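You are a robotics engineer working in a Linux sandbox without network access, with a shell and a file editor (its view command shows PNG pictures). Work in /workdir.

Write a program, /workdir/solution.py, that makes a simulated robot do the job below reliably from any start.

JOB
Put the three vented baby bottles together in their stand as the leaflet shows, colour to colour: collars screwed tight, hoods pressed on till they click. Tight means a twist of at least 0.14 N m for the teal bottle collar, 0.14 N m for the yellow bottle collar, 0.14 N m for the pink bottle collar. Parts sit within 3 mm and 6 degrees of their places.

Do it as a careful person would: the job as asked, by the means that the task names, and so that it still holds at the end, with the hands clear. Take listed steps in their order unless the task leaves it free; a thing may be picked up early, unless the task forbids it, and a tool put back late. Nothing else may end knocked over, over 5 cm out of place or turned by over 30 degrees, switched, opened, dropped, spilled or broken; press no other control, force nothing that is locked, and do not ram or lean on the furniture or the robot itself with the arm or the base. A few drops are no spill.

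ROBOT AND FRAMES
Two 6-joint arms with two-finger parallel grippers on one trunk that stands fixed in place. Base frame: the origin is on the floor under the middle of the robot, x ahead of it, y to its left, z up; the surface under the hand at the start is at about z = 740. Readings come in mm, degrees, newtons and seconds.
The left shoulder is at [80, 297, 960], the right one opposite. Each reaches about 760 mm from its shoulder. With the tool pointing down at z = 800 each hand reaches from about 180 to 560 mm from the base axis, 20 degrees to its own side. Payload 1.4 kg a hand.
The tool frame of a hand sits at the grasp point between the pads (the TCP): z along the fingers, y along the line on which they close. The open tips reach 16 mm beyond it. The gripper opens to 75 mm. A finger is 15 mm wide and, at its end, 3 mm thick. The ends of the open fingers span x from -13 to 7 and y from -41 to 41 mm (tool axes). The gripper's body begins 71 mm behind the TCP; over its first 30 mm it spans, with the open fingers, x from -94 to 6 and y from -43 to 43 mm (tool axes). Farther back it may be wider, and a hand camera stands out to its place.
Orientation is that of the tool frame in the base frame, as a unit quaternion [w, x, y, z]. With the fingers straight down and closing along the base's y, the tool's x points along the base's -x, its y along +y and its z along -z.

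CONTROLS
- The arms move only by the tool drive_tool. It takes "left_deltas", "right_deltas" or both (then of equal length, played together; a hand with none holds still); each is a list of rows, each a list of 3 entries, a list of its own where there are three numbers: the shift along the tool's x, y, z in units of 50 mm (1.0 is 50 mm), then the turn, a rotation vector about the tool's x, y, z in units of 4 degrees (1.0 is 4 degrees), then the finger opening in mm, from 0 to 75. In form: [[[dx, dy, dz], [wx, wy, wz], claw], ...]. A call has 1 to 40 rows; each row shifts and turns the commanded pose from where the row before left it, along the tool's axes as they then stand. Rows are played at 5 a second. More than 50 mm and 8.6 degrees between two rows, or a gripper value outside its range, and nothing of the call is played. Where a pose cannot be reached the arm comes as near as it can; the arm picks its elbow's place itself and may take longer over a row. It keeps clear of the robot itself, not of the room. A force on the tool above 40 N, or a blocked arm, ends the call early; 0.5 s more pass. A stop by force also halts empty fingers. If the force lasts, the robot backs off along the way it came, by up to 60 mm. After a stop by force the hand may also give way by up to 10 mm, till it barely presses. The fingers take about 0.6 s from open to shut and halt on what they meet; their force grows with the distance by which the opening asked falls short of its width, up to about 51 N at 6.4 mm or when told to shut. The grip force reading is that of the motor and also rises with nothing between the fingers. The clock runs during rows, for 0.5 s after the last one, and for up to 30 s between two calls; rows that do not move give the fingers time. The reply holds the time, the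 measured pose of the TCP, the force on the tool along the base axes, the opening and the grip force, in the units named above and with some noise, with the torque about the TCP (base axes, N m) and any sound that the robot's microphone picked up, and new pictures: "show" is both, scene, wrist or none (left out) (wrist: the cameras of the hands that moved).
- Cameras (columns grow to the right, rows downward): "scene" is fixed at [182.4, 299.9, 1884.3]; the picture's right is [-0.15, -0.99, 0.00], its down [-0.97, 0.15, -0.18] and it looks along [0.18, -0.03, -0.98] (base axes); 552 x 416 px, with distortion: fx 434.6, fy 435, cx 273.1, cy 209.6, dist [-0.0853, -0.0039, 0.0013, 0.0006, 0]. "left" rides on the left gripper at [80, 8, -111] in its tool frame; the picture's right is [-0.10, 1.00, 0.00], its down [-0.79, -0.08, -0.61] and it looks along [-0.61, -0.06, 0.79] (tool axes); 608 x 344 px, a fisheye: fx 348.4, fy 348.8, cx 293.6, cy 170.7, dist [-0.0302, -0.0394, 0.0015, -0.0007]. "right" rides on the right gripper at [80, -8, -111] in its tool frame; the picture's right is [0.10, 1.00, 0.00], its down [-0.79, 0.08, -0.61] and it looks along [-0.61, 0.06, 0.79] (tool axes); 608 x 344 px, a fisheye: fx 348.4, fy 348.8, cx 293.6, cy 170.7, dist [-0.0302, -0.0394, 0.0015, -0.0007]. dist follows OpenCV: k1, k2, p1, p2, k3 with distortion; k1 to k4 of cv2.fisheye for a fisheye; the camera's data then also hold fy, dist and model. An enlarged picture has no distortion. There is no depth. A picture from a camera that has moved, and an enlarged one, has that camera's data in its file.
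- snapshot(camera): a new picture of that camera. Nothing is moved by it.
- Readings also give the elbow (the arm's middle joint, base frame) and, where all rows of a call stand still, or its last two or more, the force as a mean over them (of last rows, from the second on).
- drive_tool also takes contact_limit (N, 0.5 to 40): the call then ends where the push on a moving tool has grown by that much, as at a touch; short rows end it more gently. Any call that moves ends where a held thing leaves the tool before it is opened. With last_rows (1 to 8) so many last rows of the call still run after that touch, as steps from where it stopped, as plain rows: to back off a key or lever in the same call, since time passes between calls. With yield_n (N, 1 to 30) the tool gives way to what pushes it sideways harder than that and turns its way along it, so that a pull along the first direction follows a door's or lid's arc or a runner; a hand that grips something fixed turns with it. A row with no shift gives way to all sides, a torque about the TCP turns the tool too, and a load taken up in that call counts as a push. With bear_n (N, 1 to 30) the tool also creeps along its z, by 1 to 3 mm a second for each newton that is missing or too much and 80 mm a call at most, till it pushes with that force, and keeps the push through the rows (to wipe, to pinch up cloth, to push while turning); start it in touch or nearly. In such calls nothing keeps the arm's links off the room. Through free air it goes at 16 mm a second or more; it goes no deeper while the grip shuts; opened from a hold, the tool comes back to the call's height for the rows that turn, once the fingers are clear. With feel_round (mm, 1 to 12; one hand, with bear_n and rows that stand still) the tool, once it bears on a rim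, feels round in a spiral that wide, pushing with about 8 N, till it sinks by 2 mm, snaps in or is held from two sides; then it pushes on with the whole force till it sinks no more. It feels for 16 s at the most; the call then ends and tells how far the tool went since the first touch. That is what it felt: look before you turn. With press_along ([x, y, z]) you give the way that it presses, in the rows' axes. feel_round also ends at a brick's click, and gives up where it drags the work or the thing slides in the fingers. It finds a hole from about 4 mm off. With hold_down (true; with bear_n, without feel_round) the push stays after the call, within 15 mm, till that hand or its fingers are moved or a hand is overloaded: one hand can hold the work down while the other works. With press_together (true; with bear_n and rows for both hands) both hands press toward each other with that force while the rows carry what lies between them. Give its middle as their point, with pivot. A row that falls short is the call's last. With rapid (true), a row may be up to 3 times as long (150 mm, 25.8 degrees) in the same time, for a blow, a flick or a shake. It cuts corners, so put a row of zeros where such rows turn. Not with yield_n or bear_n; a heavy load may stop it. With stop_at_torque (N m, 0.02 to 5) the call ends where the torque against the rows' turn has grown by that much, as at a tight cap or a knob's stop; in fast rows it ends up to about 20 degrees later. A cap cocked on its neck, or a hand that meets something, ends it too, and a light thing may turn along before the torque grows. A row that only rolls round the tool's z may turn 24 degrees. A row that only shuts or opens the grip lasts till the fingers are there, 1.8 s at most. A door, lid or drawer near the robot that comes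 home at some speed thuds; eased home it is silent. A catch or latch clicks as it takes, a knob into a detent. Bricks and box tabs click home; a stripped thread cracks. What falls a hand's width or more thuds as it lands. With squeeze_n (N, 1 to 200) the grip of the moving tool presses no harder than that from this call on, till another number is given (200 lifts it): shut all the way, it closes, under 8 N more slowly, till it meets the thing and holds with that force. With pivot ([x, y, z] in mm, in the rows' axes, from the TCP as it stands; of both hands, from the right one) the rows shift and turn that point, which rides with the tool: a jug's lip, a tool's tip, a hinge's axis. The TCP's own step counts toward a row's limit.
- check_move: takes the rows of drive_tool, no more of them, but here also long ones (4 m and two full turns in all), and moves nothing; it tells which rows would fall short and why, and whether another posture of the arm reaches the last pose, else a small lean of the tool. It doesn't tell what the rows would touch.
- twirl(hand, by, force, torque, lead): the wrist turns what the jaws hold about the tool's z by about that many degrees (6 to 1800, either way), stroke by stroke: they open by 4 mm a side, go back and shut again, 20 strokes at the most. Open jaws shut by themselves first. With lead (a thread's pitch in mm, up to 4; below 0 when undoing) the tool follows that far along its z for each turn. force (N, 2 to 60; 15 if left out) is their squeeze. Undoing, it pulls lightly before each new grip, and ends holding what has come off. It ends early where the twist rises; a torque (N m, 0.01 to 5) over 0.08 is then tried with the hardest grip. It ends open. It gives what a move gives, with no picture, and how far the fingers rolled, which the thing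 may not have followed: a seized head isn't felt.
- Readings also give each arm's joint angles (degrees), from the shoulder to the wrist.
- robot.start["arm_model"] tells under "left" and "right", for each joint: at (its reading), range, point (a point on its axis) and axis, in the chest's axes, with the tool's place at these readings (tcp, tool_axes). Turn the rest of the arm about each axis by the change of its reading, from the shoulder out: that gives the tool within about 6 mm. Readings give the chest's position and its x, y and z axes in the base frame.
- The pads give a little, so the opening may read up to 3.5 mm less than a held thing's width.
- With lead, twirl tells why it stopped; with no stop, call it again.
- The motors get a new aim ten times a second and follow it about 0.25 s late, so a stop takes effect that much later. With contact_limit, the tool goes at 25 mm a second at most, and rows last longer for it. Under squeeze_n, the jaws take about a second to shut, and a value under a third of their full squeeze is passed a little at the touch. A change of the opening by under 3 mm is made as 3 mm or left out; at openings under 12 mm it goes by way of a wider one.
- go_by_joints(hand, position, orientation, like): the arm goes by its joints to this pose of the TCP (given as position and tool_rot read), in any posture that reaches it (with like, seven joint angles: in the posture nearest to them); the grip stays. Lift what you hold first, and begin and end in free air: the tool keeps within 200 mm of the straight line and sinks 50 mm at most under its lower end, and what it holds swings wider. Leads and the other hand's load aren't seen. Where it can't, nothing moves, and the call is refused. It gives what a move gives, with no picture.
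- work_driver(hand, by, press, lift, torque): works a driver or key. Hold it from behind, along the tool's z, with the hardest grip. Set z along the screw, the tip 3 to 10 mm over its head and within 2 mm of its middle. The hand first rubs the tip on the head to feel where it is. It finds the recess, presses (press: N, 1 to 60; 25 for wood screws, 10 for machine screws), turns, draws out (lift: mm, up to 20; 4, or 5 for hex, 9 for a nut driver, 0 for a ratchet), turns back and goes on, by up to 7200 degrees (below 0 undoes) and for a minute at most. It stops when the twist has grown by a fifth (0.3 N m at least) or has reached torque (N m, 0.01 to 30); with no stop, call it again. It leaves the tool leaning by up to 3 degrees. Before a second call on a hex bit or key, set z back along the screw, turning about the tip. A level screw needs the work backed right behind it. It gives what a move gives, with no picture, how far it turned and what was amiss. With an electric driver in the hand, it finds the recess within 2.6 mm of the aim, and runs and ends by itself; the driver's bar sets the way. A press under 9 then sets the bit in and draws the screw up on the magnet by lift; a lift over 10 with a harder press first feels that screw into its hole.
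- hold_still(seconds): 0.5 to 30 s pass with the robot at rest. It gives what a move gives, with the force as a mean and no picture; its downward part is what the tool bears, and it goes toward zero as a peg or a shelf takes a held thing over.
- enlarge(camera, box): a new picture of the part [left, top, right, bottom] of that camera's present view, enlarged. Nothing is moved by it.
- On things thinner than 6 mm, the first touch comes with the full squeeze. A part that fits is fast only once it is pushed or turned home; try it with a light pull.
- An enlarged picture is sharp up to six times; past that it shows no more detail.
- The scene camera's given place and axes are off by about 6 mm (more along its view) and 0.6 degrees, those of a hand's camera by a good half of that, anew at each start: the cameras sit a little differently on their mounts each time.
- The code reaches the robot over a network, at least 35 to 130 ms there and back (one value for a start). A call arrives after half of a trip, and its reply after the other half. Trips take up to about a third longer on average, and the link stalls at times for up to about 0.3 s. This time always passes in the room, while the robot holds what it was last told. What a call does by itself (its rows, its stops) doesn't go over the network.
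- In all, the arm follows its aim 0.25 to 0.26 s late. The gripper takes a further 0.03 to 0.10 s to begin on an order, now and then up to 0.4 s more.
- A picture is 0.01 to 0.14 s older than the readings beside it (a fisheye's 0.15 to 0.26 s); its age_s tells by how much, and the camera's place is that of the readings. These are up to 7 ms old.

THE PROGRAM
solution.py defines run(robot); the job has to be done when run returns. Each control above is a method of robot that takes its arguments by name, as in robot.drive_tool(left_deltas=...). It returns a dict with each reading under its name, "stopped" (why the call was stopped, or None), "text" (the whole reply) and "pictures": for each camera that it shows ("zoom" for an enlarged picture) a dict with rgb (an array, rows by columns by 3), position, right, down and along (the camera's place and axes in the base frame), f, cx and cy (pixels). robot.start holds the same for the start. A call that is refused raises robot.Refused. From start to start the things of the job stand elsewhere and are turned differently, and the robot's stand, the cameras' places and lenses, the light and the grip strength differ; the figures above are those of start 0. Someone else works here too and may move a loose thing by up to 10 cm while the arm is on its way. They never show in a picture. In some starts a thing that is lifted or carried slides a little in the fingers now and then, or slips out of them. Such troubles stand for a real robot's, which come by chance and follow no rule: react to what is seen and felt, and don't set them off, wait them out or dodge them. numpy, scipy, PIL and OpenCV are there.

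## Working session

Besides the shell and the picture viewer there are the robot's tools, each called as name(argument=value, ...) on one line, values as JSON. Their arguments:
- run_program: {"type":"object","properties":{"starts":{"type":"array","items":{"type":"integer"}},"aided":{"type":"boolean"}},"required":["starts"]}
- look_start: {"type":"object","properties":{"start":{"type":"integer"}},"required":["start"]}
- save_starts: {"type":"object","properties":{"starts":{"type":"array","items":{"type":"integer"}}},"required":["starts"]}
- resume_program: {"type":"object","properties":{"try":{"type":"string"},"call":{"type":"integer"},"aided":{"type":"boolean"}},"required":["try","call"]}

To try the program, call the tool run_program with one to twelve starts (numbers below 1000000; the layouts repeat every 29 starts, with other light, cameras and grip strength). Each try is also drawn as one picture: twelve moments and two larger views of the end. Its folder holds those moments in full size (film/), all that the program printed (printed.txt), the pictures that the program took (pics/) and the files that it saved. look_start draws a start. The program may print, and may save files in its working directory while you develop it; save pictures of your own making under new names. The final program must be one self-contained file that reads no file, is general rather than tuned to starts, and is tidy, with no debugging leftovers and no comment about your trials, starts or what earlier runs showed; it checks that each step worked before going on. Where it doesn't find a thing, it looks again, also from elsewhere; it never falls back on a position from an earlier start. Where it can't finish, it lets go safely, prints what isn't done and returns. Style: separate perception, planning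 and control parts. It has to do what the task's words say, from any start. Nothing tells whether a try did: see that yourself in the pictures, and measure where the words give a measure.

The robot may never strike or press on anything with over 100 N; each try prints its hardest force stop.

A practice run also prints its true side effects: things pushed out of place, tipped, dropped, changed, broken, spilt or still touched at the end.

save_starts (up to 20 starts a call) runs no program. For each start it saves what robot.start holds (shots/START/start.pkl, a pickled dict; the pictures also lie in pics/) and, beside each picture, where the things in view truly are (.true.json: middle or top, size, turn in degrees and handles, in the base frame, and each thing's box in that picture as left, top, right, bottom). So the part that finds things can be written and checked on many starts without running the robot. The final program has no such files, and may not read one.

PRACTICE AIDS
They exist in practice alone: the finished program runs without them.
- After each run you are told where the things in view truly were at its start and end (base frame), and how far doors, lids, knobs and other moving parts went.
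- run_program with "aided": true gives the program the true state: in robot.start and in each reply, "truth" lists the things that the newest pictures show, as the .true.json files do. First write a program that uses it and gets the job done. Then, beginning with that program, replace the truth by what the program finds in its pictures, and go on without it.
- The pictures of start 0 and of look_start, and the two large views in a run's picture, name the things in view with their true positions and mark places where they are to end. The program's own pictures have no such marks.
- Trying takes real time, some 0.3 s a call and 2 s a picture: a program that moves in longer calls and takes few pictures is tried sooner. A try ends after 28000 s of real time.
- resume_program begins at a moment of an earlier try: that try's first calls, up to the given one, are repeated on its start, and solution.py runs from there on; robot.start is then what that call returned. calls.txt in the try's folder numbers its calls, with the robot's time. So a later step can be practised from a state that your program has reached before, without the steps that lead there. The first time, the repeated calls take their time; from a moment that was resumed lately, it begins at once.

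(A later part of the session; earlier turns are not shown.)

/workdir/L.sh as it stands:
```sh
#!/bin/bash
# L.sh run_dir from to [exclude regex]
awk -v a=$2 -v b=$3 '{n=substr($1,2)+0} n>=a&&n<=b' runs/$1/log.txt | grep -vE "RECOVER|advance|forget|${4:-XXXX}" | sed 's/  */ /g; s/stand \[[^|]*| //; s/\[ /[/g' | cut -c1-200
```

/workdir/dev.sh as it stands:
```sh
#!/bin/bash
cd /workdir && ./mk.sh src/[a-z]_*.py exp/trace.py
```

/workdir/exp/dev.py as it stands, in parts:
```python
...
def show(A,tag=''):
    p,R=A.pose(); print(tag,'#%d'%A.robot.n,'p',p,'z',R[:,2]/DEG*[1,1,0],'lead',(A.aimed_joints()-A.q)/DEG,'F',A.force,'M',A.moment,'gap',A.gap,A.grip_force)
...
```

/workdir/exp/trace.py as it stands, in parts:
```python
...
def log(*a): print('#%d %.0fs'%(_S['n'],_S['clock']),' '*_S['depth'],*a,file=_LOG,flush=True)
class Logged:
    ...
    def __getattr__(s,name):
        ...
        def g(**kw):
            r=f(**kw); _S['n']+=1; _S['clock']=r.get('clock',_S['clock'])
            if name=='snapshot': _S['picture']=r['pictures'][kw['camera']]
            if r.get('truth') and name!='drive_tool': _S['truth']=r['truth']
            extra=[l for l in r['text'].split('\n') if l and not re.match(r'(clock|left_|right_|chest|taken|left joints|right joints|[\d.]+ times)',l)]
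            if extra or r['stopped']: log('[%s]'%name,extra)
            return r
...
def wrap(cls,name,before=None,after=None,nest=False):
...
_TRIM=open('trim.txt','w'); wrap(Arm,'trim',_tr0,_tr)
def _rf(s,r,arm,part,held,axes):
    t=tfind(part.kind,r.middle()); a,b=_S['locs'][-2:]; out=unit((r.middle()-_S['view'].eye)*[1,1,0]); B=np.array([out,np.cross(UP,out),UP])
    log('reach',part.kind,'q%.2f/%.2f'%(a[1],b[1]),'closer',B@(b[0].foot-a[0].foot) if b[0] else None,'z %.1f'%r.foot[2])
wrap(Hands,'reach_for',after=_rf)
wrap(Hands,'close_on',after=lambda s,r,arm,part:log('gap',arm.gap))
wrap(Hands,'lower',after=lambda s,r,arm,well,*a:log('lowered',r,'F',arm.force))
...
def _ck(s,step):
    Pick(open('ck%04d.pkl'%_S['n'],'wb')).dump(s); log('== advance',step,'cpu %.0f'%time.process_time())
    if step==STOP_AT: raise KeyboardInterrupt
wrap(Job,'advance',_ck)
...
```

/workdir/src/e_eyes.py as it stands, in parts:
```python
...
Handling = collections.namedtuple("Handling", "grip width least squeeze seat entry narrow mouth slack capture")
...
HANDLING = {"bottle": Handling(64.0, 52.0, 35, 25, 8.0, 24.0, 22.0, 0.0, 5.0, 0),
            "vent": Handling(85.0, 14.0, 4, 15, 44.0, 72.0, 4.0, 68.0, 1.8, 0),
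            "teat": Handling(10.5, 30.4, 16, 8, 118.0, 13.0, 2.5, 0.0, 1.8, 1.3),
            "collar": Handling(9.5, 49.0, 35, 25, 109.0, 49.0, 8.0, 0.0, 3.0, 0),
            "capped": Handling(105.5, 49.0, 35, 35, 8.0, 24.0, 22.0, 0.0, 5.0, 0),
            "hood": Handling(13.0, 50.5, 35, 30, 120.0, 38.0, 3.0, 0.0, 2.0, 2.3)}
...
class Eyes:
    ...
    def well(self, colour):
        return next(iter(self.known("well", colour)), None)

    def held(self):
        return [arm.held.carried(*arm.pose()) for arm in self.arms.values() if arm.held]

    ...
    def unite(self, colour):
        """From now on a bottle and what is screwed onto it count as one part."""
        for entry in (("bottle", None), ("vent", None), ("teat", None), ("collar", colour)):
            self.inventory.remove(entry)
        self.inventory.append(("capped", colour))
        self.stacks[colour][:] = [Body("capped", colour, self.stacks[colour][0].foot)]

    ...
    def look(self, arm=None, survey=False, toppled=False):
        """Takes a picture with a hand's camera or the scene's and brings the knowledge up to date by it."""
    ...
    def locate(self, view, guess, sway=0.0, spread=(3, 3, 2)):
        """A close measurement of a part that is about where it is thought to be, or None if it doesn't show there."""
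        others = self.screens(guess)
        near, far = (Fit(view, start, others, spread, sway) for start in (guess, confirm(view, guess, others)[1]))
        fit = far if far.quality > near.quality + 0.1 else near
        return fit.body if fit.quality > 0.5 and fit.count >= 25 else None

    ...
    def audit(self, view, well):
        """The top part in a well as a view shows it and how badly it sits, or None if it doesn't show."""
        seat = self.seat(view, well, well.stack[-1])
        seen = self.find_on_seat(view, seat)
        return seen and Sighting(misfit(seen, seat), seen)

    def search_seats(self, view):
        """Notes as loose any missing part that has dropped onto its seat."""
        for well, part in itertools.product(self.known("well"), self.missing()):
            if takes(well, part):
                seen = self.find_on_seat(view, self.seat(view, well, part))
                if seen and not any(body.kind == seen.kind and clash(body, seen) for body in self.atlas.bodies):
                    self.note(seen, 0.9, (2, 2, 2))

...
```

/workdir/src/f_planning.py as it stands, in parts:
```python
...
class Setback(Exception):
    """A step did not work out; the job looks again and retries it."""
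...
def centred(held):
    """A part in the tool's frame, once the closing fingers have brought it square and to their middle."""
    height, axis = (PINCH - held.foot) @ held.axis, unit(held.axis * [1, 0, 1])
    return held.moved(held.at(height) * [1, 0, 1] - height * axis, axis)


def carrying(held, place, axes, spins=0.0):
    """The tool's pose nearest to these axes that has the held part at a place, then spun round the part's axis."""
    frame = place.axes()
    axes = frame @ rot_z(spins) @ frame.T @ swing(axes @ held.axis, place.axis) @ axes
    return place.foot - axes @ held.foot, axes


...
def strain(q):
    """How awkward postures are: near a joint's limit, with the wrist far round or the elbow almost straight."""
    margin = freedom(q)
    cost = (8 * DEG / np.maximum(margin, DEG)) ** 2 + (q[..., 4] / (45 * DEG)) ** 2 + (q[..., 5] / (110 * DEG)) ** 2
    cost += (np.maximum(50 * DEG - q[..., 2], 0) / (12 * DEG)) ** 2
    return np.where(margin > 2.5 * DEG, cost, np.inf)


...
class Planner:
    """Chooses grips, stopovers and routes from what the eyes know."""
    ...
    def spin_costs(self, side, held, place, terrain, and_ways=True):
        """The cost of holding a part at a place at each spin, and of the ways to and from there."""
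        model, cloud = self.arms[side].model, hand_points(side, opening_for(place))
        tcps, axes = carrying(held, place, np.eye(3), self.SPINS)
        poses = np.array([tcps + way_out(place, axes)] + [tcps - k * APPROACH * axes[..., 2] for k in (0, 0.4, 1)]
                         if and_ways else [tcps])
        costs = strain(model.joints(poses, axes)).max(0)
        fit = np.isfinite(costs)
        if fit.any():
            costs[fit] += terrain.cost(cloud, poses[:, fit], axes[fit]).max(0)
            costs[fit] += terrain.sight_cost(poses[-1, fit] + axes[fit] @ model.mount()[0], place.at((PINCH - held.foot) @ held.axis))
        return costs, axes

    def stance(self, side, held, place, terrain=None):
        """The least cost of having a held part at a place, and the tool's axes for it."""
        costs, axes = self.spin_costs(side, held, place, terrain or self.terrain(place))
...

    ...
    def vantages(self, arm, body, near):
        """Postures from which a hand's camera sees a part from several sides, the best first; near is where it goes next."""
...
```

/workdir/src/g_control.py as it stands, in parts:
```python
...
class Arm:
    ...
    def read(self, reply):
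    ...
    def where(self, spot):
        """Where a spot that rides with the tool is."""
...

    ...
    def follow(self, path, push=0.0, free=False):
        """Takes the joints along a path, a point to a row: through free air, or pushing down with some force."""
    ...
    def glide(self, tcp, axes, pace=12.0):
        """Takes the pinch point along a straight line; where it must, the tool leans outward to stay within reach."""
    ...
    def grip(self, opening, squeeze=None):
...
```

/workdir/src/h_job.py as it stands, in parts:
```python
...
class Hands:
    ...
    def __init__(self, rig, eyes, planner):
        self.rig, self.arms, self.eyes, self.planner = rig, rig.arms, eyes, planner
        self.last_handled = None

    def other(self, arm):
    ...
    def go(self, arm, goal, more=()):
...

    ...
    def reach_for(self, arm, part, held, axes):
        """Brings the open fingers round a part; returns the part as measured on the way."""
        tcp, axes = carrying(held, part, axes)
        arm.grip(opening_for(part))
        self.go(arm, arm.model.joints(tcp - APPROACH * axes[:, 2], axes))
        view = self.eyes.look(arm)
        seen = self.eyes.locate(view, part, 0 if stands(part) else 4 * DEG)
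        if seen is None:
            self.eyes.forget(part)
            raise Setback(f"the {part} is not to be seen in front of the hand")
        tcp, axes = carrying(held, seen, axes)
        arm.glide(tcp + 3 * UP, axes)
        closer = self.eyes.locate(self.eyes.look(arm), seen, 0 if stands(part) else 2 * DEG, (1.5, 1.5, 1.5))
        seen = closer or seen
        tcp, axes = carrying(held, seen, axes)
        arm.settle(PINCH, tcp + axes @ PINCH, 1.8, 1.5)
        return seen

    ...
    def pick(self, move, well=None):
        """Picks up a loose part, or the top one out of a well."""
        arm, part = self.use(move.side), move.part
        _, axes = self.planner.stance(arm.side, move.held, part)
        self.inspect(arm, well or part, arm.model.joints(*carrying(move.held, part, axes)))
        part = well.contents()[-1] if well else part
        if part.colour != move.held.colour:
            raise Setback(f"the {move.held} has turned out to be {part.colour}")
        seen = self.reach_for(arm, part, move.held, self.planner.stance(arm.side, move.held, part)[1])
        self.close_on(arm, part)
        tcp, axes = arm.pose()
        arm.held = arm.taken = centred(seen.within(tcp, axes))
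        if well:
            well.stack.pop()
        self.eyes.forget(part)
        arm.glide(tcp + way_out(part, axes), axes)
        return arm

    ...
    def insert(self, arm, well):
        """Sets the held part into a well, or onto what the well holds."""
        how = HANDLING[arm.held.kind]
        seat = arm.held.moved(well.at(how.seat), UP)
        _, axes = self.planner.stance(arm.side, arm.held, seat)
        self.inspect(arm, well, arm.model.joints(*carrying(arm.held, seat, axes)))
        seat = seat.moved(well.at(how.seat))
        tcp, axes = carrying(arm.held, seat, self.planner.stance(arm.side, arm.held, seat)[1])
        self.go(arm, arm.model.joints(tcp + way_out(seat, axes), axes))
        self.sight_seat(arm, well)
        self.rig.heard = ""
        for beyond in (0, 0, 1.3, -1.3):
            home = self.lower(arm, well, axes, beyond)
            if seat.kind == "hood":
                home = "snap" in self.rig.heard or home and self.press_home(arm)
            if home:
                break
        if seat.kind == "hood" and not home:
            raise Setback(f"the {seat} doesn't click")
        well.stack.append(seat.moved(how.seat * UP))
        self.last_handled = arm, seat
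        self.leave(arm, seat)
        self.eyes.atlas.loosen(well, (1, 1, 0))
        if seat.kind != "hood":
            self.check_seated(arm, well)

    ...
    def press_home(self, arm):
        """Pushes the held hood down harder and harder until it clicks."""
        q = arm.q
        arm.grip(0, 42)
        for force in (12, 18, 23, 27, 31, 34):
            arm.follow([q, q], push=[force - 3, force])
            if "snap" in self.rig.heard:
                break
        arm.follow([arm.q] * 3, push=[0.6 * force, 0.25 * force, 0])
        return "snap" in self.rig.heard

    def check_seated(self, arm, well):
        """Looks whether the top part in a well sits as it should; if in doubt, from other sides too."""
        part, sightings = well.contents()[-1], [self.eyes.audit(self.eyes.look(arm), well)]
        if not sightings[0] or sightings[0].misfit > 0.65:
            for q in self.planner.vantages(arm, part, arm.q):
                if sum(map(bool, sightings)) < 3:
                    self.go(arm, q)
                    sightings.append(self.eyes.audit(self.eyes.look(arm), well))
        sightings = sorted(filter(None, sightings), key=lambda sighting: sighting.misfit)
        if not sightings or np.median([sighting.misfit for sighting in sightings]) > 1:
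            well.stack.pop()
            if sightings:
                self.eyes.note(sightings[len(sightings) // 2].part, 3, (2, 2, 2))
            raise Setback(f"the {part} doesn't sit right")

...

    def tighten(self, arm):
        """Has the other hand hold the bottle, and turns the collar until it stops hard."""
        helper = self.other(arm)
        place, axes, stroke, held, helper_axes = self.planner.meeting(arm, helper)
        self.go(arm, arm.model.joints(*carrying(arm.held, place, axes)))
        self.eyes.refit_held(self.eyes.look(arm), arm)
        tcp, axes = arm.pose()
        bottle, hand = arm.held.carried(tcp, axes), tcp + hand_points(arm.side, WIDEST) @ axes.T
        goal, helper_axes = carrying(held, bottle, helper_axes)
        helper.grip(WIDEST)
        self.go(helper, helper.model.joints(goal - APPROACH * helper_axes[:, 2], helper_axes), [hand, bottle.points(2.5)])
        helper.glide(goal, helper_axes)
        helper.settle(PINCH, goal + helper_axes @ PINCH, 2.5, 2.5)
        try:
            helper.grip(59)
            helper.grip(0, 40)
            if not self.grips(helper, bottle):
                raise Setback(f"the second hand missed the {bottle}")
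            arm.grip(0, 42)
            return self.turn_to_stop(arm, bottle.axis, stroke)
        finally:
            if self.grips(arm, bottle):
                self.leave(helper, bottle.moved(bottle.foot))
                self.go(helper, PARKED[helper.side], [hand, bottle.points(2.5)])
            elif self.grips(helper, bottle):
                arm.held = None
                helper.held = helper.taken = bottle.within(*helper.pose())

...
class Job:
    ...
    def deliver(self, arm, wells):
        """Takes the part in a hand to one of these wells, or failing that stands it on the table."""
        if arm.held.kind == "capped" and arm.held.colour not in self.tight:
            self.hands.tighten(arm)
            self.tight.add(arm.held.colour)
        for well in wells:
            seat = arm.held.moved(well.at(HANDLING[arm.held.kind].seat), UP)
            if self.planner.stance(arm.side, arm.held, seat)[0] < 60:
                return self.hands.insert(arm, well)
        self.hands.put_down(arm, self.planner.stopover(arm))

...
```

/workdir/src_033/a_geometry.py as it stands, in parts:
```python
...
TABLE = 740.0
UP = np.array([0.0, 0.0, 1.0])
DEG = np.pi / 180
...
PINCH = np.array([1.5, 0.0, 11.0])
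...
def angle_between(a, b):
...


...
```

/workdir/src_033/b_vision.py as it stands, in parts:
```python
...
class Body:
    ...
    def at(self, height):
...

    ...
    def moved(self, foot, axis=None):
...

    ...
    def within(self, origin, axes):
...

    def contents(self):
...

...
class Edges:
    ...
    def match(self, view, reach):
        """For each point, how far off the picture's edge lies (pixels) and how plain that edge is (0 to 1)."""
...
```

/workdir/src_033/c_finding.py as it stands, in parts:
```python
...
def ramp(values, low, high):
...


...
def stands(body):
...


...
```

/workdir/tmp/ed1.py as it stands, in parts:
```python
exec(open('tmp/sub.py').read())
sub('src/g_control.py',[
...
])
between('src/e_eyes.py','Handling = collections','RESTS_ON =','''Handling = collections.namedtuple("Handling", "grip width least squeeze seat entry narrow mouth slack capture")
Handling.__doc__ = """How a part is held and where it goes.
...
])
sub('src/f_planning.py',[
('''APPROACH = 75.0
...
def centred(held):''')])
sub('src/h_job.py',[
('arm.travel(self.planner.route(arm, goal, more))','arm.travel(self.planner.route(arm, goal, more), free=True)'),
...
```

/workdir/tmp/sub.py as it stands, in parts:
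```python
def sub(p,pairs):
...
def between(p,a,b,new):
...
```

View /workdir/tmp/m.png

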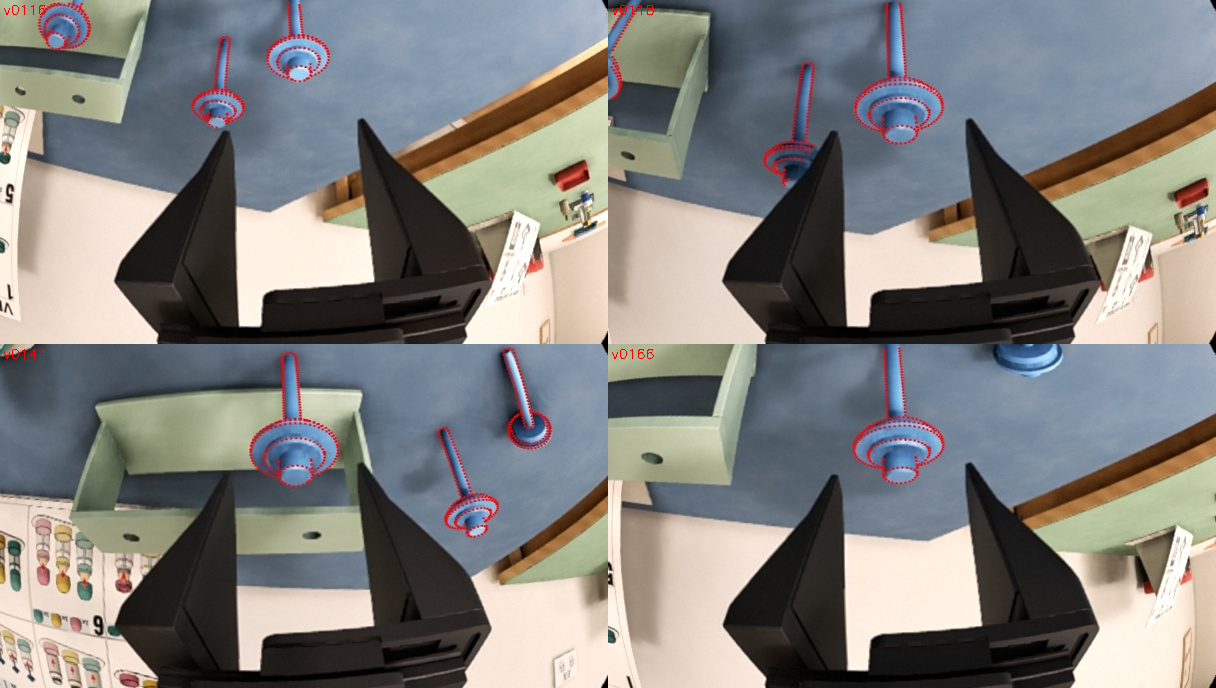

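```bash
cd /workdir && awk '($1>=166 && $1<=174)||($1>=376 && $1<=384)' runs/038_start2/trim.txt | cut -d' ' -f1,3-14,21-26; ./L.sh 038_start3 330 400 "sight|held q" | cut -c1-150; ./L.sh 038_start2 590 660 "held q|orbit" | cut -c1-150 | head -30
```

```text
167 -0.14 -0.28 1.01 -0.2 -0.19 -0.0 1 1 1 0 0 0 35.0 64.0 43.0 36.0 0.0 -1.0
168 0.0 0.43 0.09 0.53 -0.0 0.0 0 1 0 1 0 0 35.0 64.0 44.0 36.0 0.0 -1.0
169 0.01 -0.3 -0.1 -0.06 -0.0 0.0 0 1 0 1 0 0 35.0 63.0 43.0 35.0 0.0 -1.0
170 -0.08 1.59 -2.0 0.51 -0.01 0.0 0 1 1 1 0 0 35.0 65.0 41.0 36.0 0.0 -1.0
171 -0.06 -0.03 0.21 -0.08 0.01 -0.1 0 1 0 1 0 0 35.0 64.0 42.0 38.0 0.0 -2.0
172 -0.01 -0.29 2.29 -1.1 -0.01 0.0 1 1 1 1 0 0 35.0 64.0 44.0 36.0 0.0 -2.0
173 0.03 0.06 0.03 0.14 -0.01 0.0 0 1 0 1 0 0 35.0 63.0 44.0 35.0 0.0 -1.0
174 -0.02 -0.04 -0.01 -0.0 0.01 0.1 0 1 0 0 0 0 35.0 63.0 44.0 35.0 0.0 -1.0
377 -0.0 0.27 -0.08 0.01 -0.1 0.0 0 1 0 0 0 0 -9.0 68.0 49.0 51.0 -17.0 -63.0
378 -0.09 0.37 -0.83 0.08 -0.0 -0.0 0 1 1 0 0 0 -9.0 68.0 48.0 51.0 -17.0 -63.0
379 -0.08 -0.11 0.7 -0.89 -0.01 -0.1 0 0 1 1 0 0 -9.0 68.0 48.0 51.0 -17.0 -63.0
380 -0.15 0.02 0.02 -0.09 -0.01 0.0 1 0 0 0 0 0 -9.0 68.0 48.0 51.0 -17.0 -63.0
381 0.09 -0.57 0.07 -0.02 0.0 -0.0 0 1 0 0 0 0 -9.0 67.0 48.0 51.0 -17.0 -63.0
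382 0.15 -0.49 1.12 -0.1 0.02 0.1 1 1 1 0 0 0 -9.0 67.0 50.0 51.0 -17.0 -63.0
383 -0.07 -0.1 -0.8 1.17 -0.01 -0.1 0 0 1 1 0 0 -9.0 67.0 49.0 51.0 -17.0 -63.0
384 -0.07 -0.34 -0.0 -0.07 -0.01 0.0 0 1 0 1 0 0 -9.0 68.0 49.0 51.0 -17.0 -63.0
#332 640s orbit -78 off [1.5 0.6 1.8] M -0.07 F [-1.7 0.7 0. ]
#334 644s gap 48.4
#335 648s orbit 78 off [1.7 -3.8 1.8] M 0.07 F [1.2 -0.2 13.6]
#338 655s orbit -78 off [2.4 0.3 2.2] M -0.05 F [-0.4 0.9 0. ]
#339 658s settle x1 step mm [-1.8 0.4 1.1]
#341 661s gap 48.9
#342 665s orbit 78 off [-1.6 -2.1 -4.3] M 0.06 F [-5.3 -0.7 8.8]
#345 672s orbit -78 off [2.7 0.3 2.1] M -0.02 F [-5. 0.4 -0.8]
#347 678s settle x2 step mm [-1.6 -2. 0.9]
#349 680s gap 48.9
#350 685s orbit 78 off [-1.5 -0.1 -5.5] M 0.03 F [-1.5 -0.3 10.5]
#353 692s orbit -78 off [2.1 0.6 2.3] M -0.03 F [-5.8 1.8 -0.8]
#358 704s settle x5 step mm [-1.9 -0.3 -0.1]
#360 707s gap 49.0
#361 711s orbit 78 off [-1.9 -1.3 -5.9] M 0.10 F [-6.5 -0.8 8.1]
#364 718s orbit -78 off [2.5 -0.7 0.9] M -0.03 F [-4.6 0.2 -1.5]
#370 733s settle x6 step mm [0.9 1.7 2. ]
#372 736s gap 48.7
#373 740s orbit 78 off [-2.7 -0.4 -5.3] M 0.07 F [-4.5 -0.7 9.6]
#377 746s locate pink bottle q0.64 n48 d [4.2 3.7 -0.9] 
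#377 746s locate pink collar q0.71 n92 d [-3.2 -1.5 -0.3] ax [0.2 -0.3] 
#377 746s >>> Trying again: the pink collar hasn't gone down its thread.
#380 751s RUN_DOWN pink well@[597.2 264.8 740.1]
#385 760s locate pink collar q0.79 n85 d [4.3 3.9 -2.9] 
#388 766s settle x1 step mm [-0.2 -1.1 1.2]
#388 766s reach collar q0.79/0.79 closer [0.8 0.3 -0.5] z 844.6
#390 769s gap 49.0
#391 773s orbit 78 off [-0.7 -1.4 -4. ] M 0.07 F [1.3 -0.8 11.4]
#394 780s orbit -78 off [1.5 0.7 -0.3] M -0.06 F [0.2 1.1 -0.5]
#396 784s gap 48.4
#397 788s orbit 78 off [-0. -1.7 -4.2] M 0.07 F [1.3 -0.8 10.7]
#400 796s orbit -78 off [1.4 0.2 0.2] M -0.03 F [3.4 0. 0.9]
#591 1212s INSERT left pink well@[477.6 157.8 739.8]
#595 1220s sight capped lean 16 est [5.2 -1. 41.4] tilt [-0.5 0. ] q75
#597 1223s sight capped lean 16 est [-0.9 1.2 27.7] tilt [0. -0.2] q75
#598 1226s settle x1 step mm [-0.7 6. 0.9]
#599 1226s sight capped lean 15 est [3.8 -0.1 27.8] tilt [-0.8 -0.1] q73
#602 1231s sight capped lean 15 est [0.4 0.4 0. ] tilt [0.3 -0. ] q73
#602 1231s lowered True F [1.3 -0.6 5.1]
#605 1236s onseat pink capped q0.90 n172 d [0.1 0.4 1.5] ax [-0. 0.3] 
#605 1236s truth: teat [477 171 878] t0 z858.0 | bottle [477 170 802] t0 z748.0 | tube [477 171 827] t0 z784.0 | collar [477 170 855] t0 z844.0
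#605 1236s PICK Move(5 left teal collar@[629. -125.7 740. ] lean52 )
#612 1248s locate teal collar q0.67 n151 d [5.1 -1. 3. ] 
#620 1269s settle x8 step mm [-0.3 -0.1 0.6]
#620 1269s reach collar q0.93/0.67 closer [4.6 2.4 3. ] z 743.0
#622 1272s gap 48.9
#623 1274s INSERT left teal well@[491.9 317.5 739.7]
#627 1286s sight collar lean 53 est [-1.2 2. 65.8] tilt [-0.2 -0.5] ERR [-0.9 -0. 0.9] truetilt 1 q79
#629 1289s locate teal bottle q0.61 n64 d [0.8 0.3 0.8] 
#629 1289s sight collar lean 53 est [-0.3 -0.6 15.5] tilt [0.1 0.5] ERR [-1.4 0.4 -0.4] truetilt 1 q87
#630 1291s settle x1 step mm [0.3 10.9 0.6]
#631 1291s sight collar lean 53 est [2.7 0.4 18.2] tilt [-0.9 0.1] ERR [-1.6 0.8 0.3] truetilt 1 q84
#633 1294s sight collar lean 60 est [1.1 0.3 7.1] tilt [6.8 0. ] ERR [-1.8 0.7 0.1] truetilt 8 q73
#633 1294s lowered False F [-2. 0.3 3.9]
#635 1296s locate teal bottle q0.58 n63 d [0.6 -0.3 0.9] 
#635 1296s sight collar lean 60 est [-0.1 0.8 16.2] tilt [0.5 -0.2] ERR [-1. 0.7 0.2] truetilt 2 q77
#637 1301s settle x2 step mm [0.7 11.3 -0.2]
#638 1301s locate teal bottle q0.61 n56 d [1.3 -0.5 0.5] 
#638 1301s sight collar lean 61 est [2.1 0.1 18.7] tilt [0.5 -0.2] ERR [-1.1 1.6 -0.2] truetilt 1 q79
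#640 1306s settle x2 step mm [0.2 12. -0.2]
#642 1309s locate teal bottle q0.60 n67 d [2.6 0.3 1.1] 
#642 1309s sight collar lean 62 est [2.3 -0.2 8.8] tilt [2.4 -0.7] ERR [-0.6 1.2 0.9] truetilt 3 q77
```

```bash
cd /workdir && for d in runs/038_start* runs/037_start*; do echo $d $(stat -c '%y' $d/start.pkl 2>/dev/null | cut -c12-19) $(stat -c '%y' $d/log.txt | cut -c12-19) $(grep -o "cpu [0-9]*" $d/log.txt | tail -1) $(grep -c snapshot $d/calls.txt); done; python3 - <<'EOF'
import glob,os,re,numpy as np
d='/workdir/runs/038_start1/'
T={int(f[-8:-4]):os.path.getmtime(f) for f in glob.glob(d+'v0*.jpg')}
C=[l.split() for l in open(d+'calls.txt')]; C={int(c[0]):(float(c[1]),c[3]) for c in C if c[0].isdigit()}
ks=sorted(T); A=np.array([[1,b-a-1,C[b][0]-C[a][0],T[b]-T[a]] for a,b in zip(ks,ks[1:])])
print(np.linalg.lstsq(A[:,:3],A[:,3],rcond=None)[0],A.sum(0))
EOF
nproc; uptime
```

```text
runs/038_start1 04:38:49 05:14:26 cpu 113 195
runs/038_start2 04:38:48 05:17:47 cpu 140 218
runs/038_start3 04:38:49 05:19:19 cpu 115 191
runs/038_start4 04:38:46 06:28:15 cpu 180 362
runs/037_start1 04:31:48 0
runs/037_start2 04:31:49 0
runs/037_start3 04:31:49 0
[-3.98460331  3.1056286   0.95101455] [ 195.          499.         1383.2        2088.15434861]
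2
 07:24:36 up 13:46,  0 users,  load average: 0.00, 0.00, 0.00
```

```bash
cd /workdir && cat > tmp/ed2.py <<'EOF'
exec(open('tmp/sub.py').read())
sub('src/e_eyes.py',[('"vent": Handling(85.0,','"vent": Handling(86.2,')])
sub('src/f_planning.py',[
('(np.maximum(50 * DEG - q[..., 2], 0) / (12 * DEG)) ** 2','(np.maximum(58 * DEG - q[..., 2], 0) / (10 * DEG)) ** 2'),
('''        fit = np.isfinite(costs)
''','''        if place.kind == "hood" and place.foot[2] > TABLE + 100:
            costs += 25 * ramp(angle_between(held.axis, -UP), 38 * DEG, 55 * DEG)  # a leaning wrist can't press hard
        fit = np.isfinite(costs)
'''),
])
sub('src/h_job.py',[
('''        arm.glide(tcp + 3 * UP, axes)
        closer = self.eyes.locate(self.eyes.look(arm), seen, 0 if stands(part) else 2 * DEG, (1.5, 1.5, 1.5))
        seen = closer or seen
        tcp, axes = carrying(held, seen, axes)
''','''        arm.glide(tcp + 1.5 * UP, axes)
'''),
('''        view = self.eyes.look(arm)
        seen = self.eyes.locate(view, part, 0 if stands(part) else 4 * DEG)
''','''        seen = self.eyes.locate(self.eyes.look(arm), part, 0 if stands(part) else 4 * DEG)
'''),
('''        arm.grip(0, 42)
        for force in (12, 18, 23, 27, 31, 34):
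            arm.follow([q, q], push=[force - 3, force])
            if "snap" in self.rig.heard:
                break
        arm.follow([arm.q] * 3, push=[0.6 * force, 0.25 * force, 0])
''','''        arm.grip(0, 42)
        with contextlib.suppress(Setback):
            for force in (12, 18, 23, 27, 31, 34):
                arm.follow([q, q], push=[force - 3, force])
                if "snap" in self.rig.heard:
                    break
            arm.follow([arm.q] * 3, push=[0.6 * force, 0.25 * force, 0])
'''),
('''        arm.held = arm.taken = centred(seen.within(tcp, axes))
''','''        arm.held = arm.taken = centred(seen.within(tcp, axes))
        self.tries_with_grip = 0
'''),
('''        self.last_handled = None
''','''        self.last_handled, self.tries_with_grip = None, 0
'''),
('''        how = HANDLING[arm.held.kind]
        seat = arm.held.moved(well.at(how.seat), UP)
''','''        self.tries_with_grip += 1
        how = HANDLING[arm.held.kind]
        seat = arm.held.moved(well.at(how.seat), UP)
'''),
('''            if self.planner.stance(arm.side, arm.held, seat)[0] < 60:
''','''            if self.hands.tries_with_grip < 2 and self.planner.stance(arm.side, arm.held, seat)[0] < Planner.AWKWARD:
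'''),
])
between('src/h_job.py','    def check_seated(','        sightings = sorted(','''    def views_of(self, arm, part):
        """Looks at a part from where the hand is and then, as long as more is asked for, from other sides."""
        yield self.eyes.look(arm)
        for q in self.planner.vantages(arm, part, arm.q):
            self.go(arm, q)
            yield self.eyes.look(arm)

    def check_seated(self, arm, well):
        """Looks whether the top part in a well sits as it should; if in doubt, from other sides too."""
        part, sightings = well.contents()[-1], []
        for count, view in enumerate(self.views_of(arm, part)):
            sightings += filter(None, [self.eyes.audit(view, well)])
            if len(sightings) == 3 or count == 0 and sightings and sightings[0].misfit < 0.65:
                break
''')
sub('src/h_job.py',[('sightings = sorted(filter(None, sightings), key=lambda sighting: sighting.misfit)','sightings.sort(key=lambda sighting: sighting.misfit)')])
between('src/h_job.py','''        view = self.eyes.look(arm)
        bottle = self.eyes.locate''','    def tighten(','''        if not any(self.eyes.collar_height(view, well) < self.SCREWED_SEAT + 2.5 for view in self.views_of(arm, collar)):
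            raise Setback(f"the {collar} hasn't gone down its thread")
        self.eyes.unite(well.colour)

''')
sub('src/e_eyes.py',[('''    def search_seats(''','''    def collar_height(self, view, well):
        """How high over the well's foot a view shows the collar's foot; infinite if it doesn't show."""
        bottle, *_, collar = well.contents()
        bottle, collar = self.locate(view, bottle), self.locate(view, collar.moved(collar.at(-3)), 2 * DEG)
        return well.stack[0].foot[2] + (collar.foot - bottle.foot)[2] if bottle and collar else np.inf

    def search_seats(''')])
between('exp/trace.py',"def _rf(s,r,arm,part","wrap(Hands,'close_on',","")
sub('exp/trace.py',[("wrap(Hands,'close_on',after=lambda s,r,arm,part:log('gap',arm.gap))","wrap(Hands,'close_on',lambda s,arm,part:_S.update(p0=arm.where(PINCH)),lambda s,r,arm,part:log('gap',arm.gap,'crept',arm.where(PINCH)-_S['p0']))\nwrap(Eyes,'collar_height',after=lambda s,r,*a:log('collar height %.1f'%r))"),
("if l and not re.match(r'(clock|","if l and not re.match(r'(stops so far|clock|"),
("    if step==STOP_AT: raise","    if step==STOP_AT or _S['n']>1150: raise")])
EOF
python3 tmp/ed2.py && ./dev.sh && python3 tmp/t9.py 4 18 16 & sleep 3; cd /workdir; python3 tmp/t9.py 7 9 12 13; wait
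```

```text
built 2297
4 13s bL15:0 bL8:1 bL0:1 vL22:0 vL22:1 vL34:1 tL15:0 tL15:0 tL15:0 cL22:1 Sl15/150 M0@[390,20,900,]/150 cL8:1 Sl15/150 M1@[390,20,900,]/150 cL8:1 Sl15/150 M1@[390,20,900,]/150 hL15:1 hL40:10 hR15*:7 hL15:1
7 11s bL40:2 bL8:1 bL8:1 vL22:0 vL22:0 vL22:0 tL15:0 tL15:0 tL28:1 cL22:1 Sl15/150 M0@[390,20,900,]/150 cL15:0 Sl15/150 M1@[390,20,900,]/150 cL52:7 Sl15/150 M1@[390,20,900,]/150 hL15:0 hL22:1 hL40:5
18 12s bL40:2 bL34:1 bL34:1 vL49:2 vL40:2 vL40:1 tL45:2 tL40:1 tL34:1 cL40:5 Sl34/60 M2@[390,20,980,]/120 cL34:4 Sl34/78 M1@[390,20,940,]/120 cR55:23 Sl40/60 M4@[390,70,980,]/60 hL40:11 hL49:21 hR45*:13 hL40:5
9 12s bL28:1 bL15:0 bL22:0 vL34:1 vL40:2 vL40:2 tL34:1 tL15:0 tL15:1 cL34:1 Sl28/60 M1@[390,20,940,]/120 cR34:4 Sl8/150 M0@[390,20,900,]/150 cR40:4 Sl15/150 M0@[340,20,940,]/150 hR34:7 hR40:10 hR22*:7 hL34:1
16 11s bL34:2 bR28:1 bR34:1 vR40:2 vL40:2 vR52:3 tR34:1 tR22:0 tR15:1 cR34:2 Sl34/78 M2@[390,-20,940,]/120 cR22:0 Sr15/120 M0@[390,-20,900,]/150 cR15:0 Sr15/150 M0@[390,-20,900,]/150 hR34:3 hR22:0 hR15:1
12 13s bL15:0 bL15:0 bL15:1 vL22:0 vL15:0 vL22:0 tR22:0 tR15:0 tR15:0 cL22:0 Sl8/150 M0@[390,70,980,]/150 cL15:0 Sl15/150 M0@[340,20,940,]/150 cR22:1 Sl15/150 M0@[390,-70,980,]/150 hR28:1 hR22:0 hR-10:2
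13 11s bL8:0 bL22:1 bL8:0 vL15:0 vL28:0 vL22:1 tL15:0 tR40:2 tR28:1 cL22:1 Sl8/150 M1@[340,20,900,]/150 cL15:0 Sl15/150 M1@[340,20,900,]/150 cL15:1 Sl15/150 M0@[340,20,900,]/150 hL28:1 hR28:4 hR40:6
```

```bash
cd /workdir
cp -r src src_039; (for i in $(seq 400); do free -m | awk '/Mem/{printf "%s ", $3}'; uptime | sed 's/.*average//'; sleep 20; done > tmp/mem.txt 2>&1 &)
```

```text
(no output)
```

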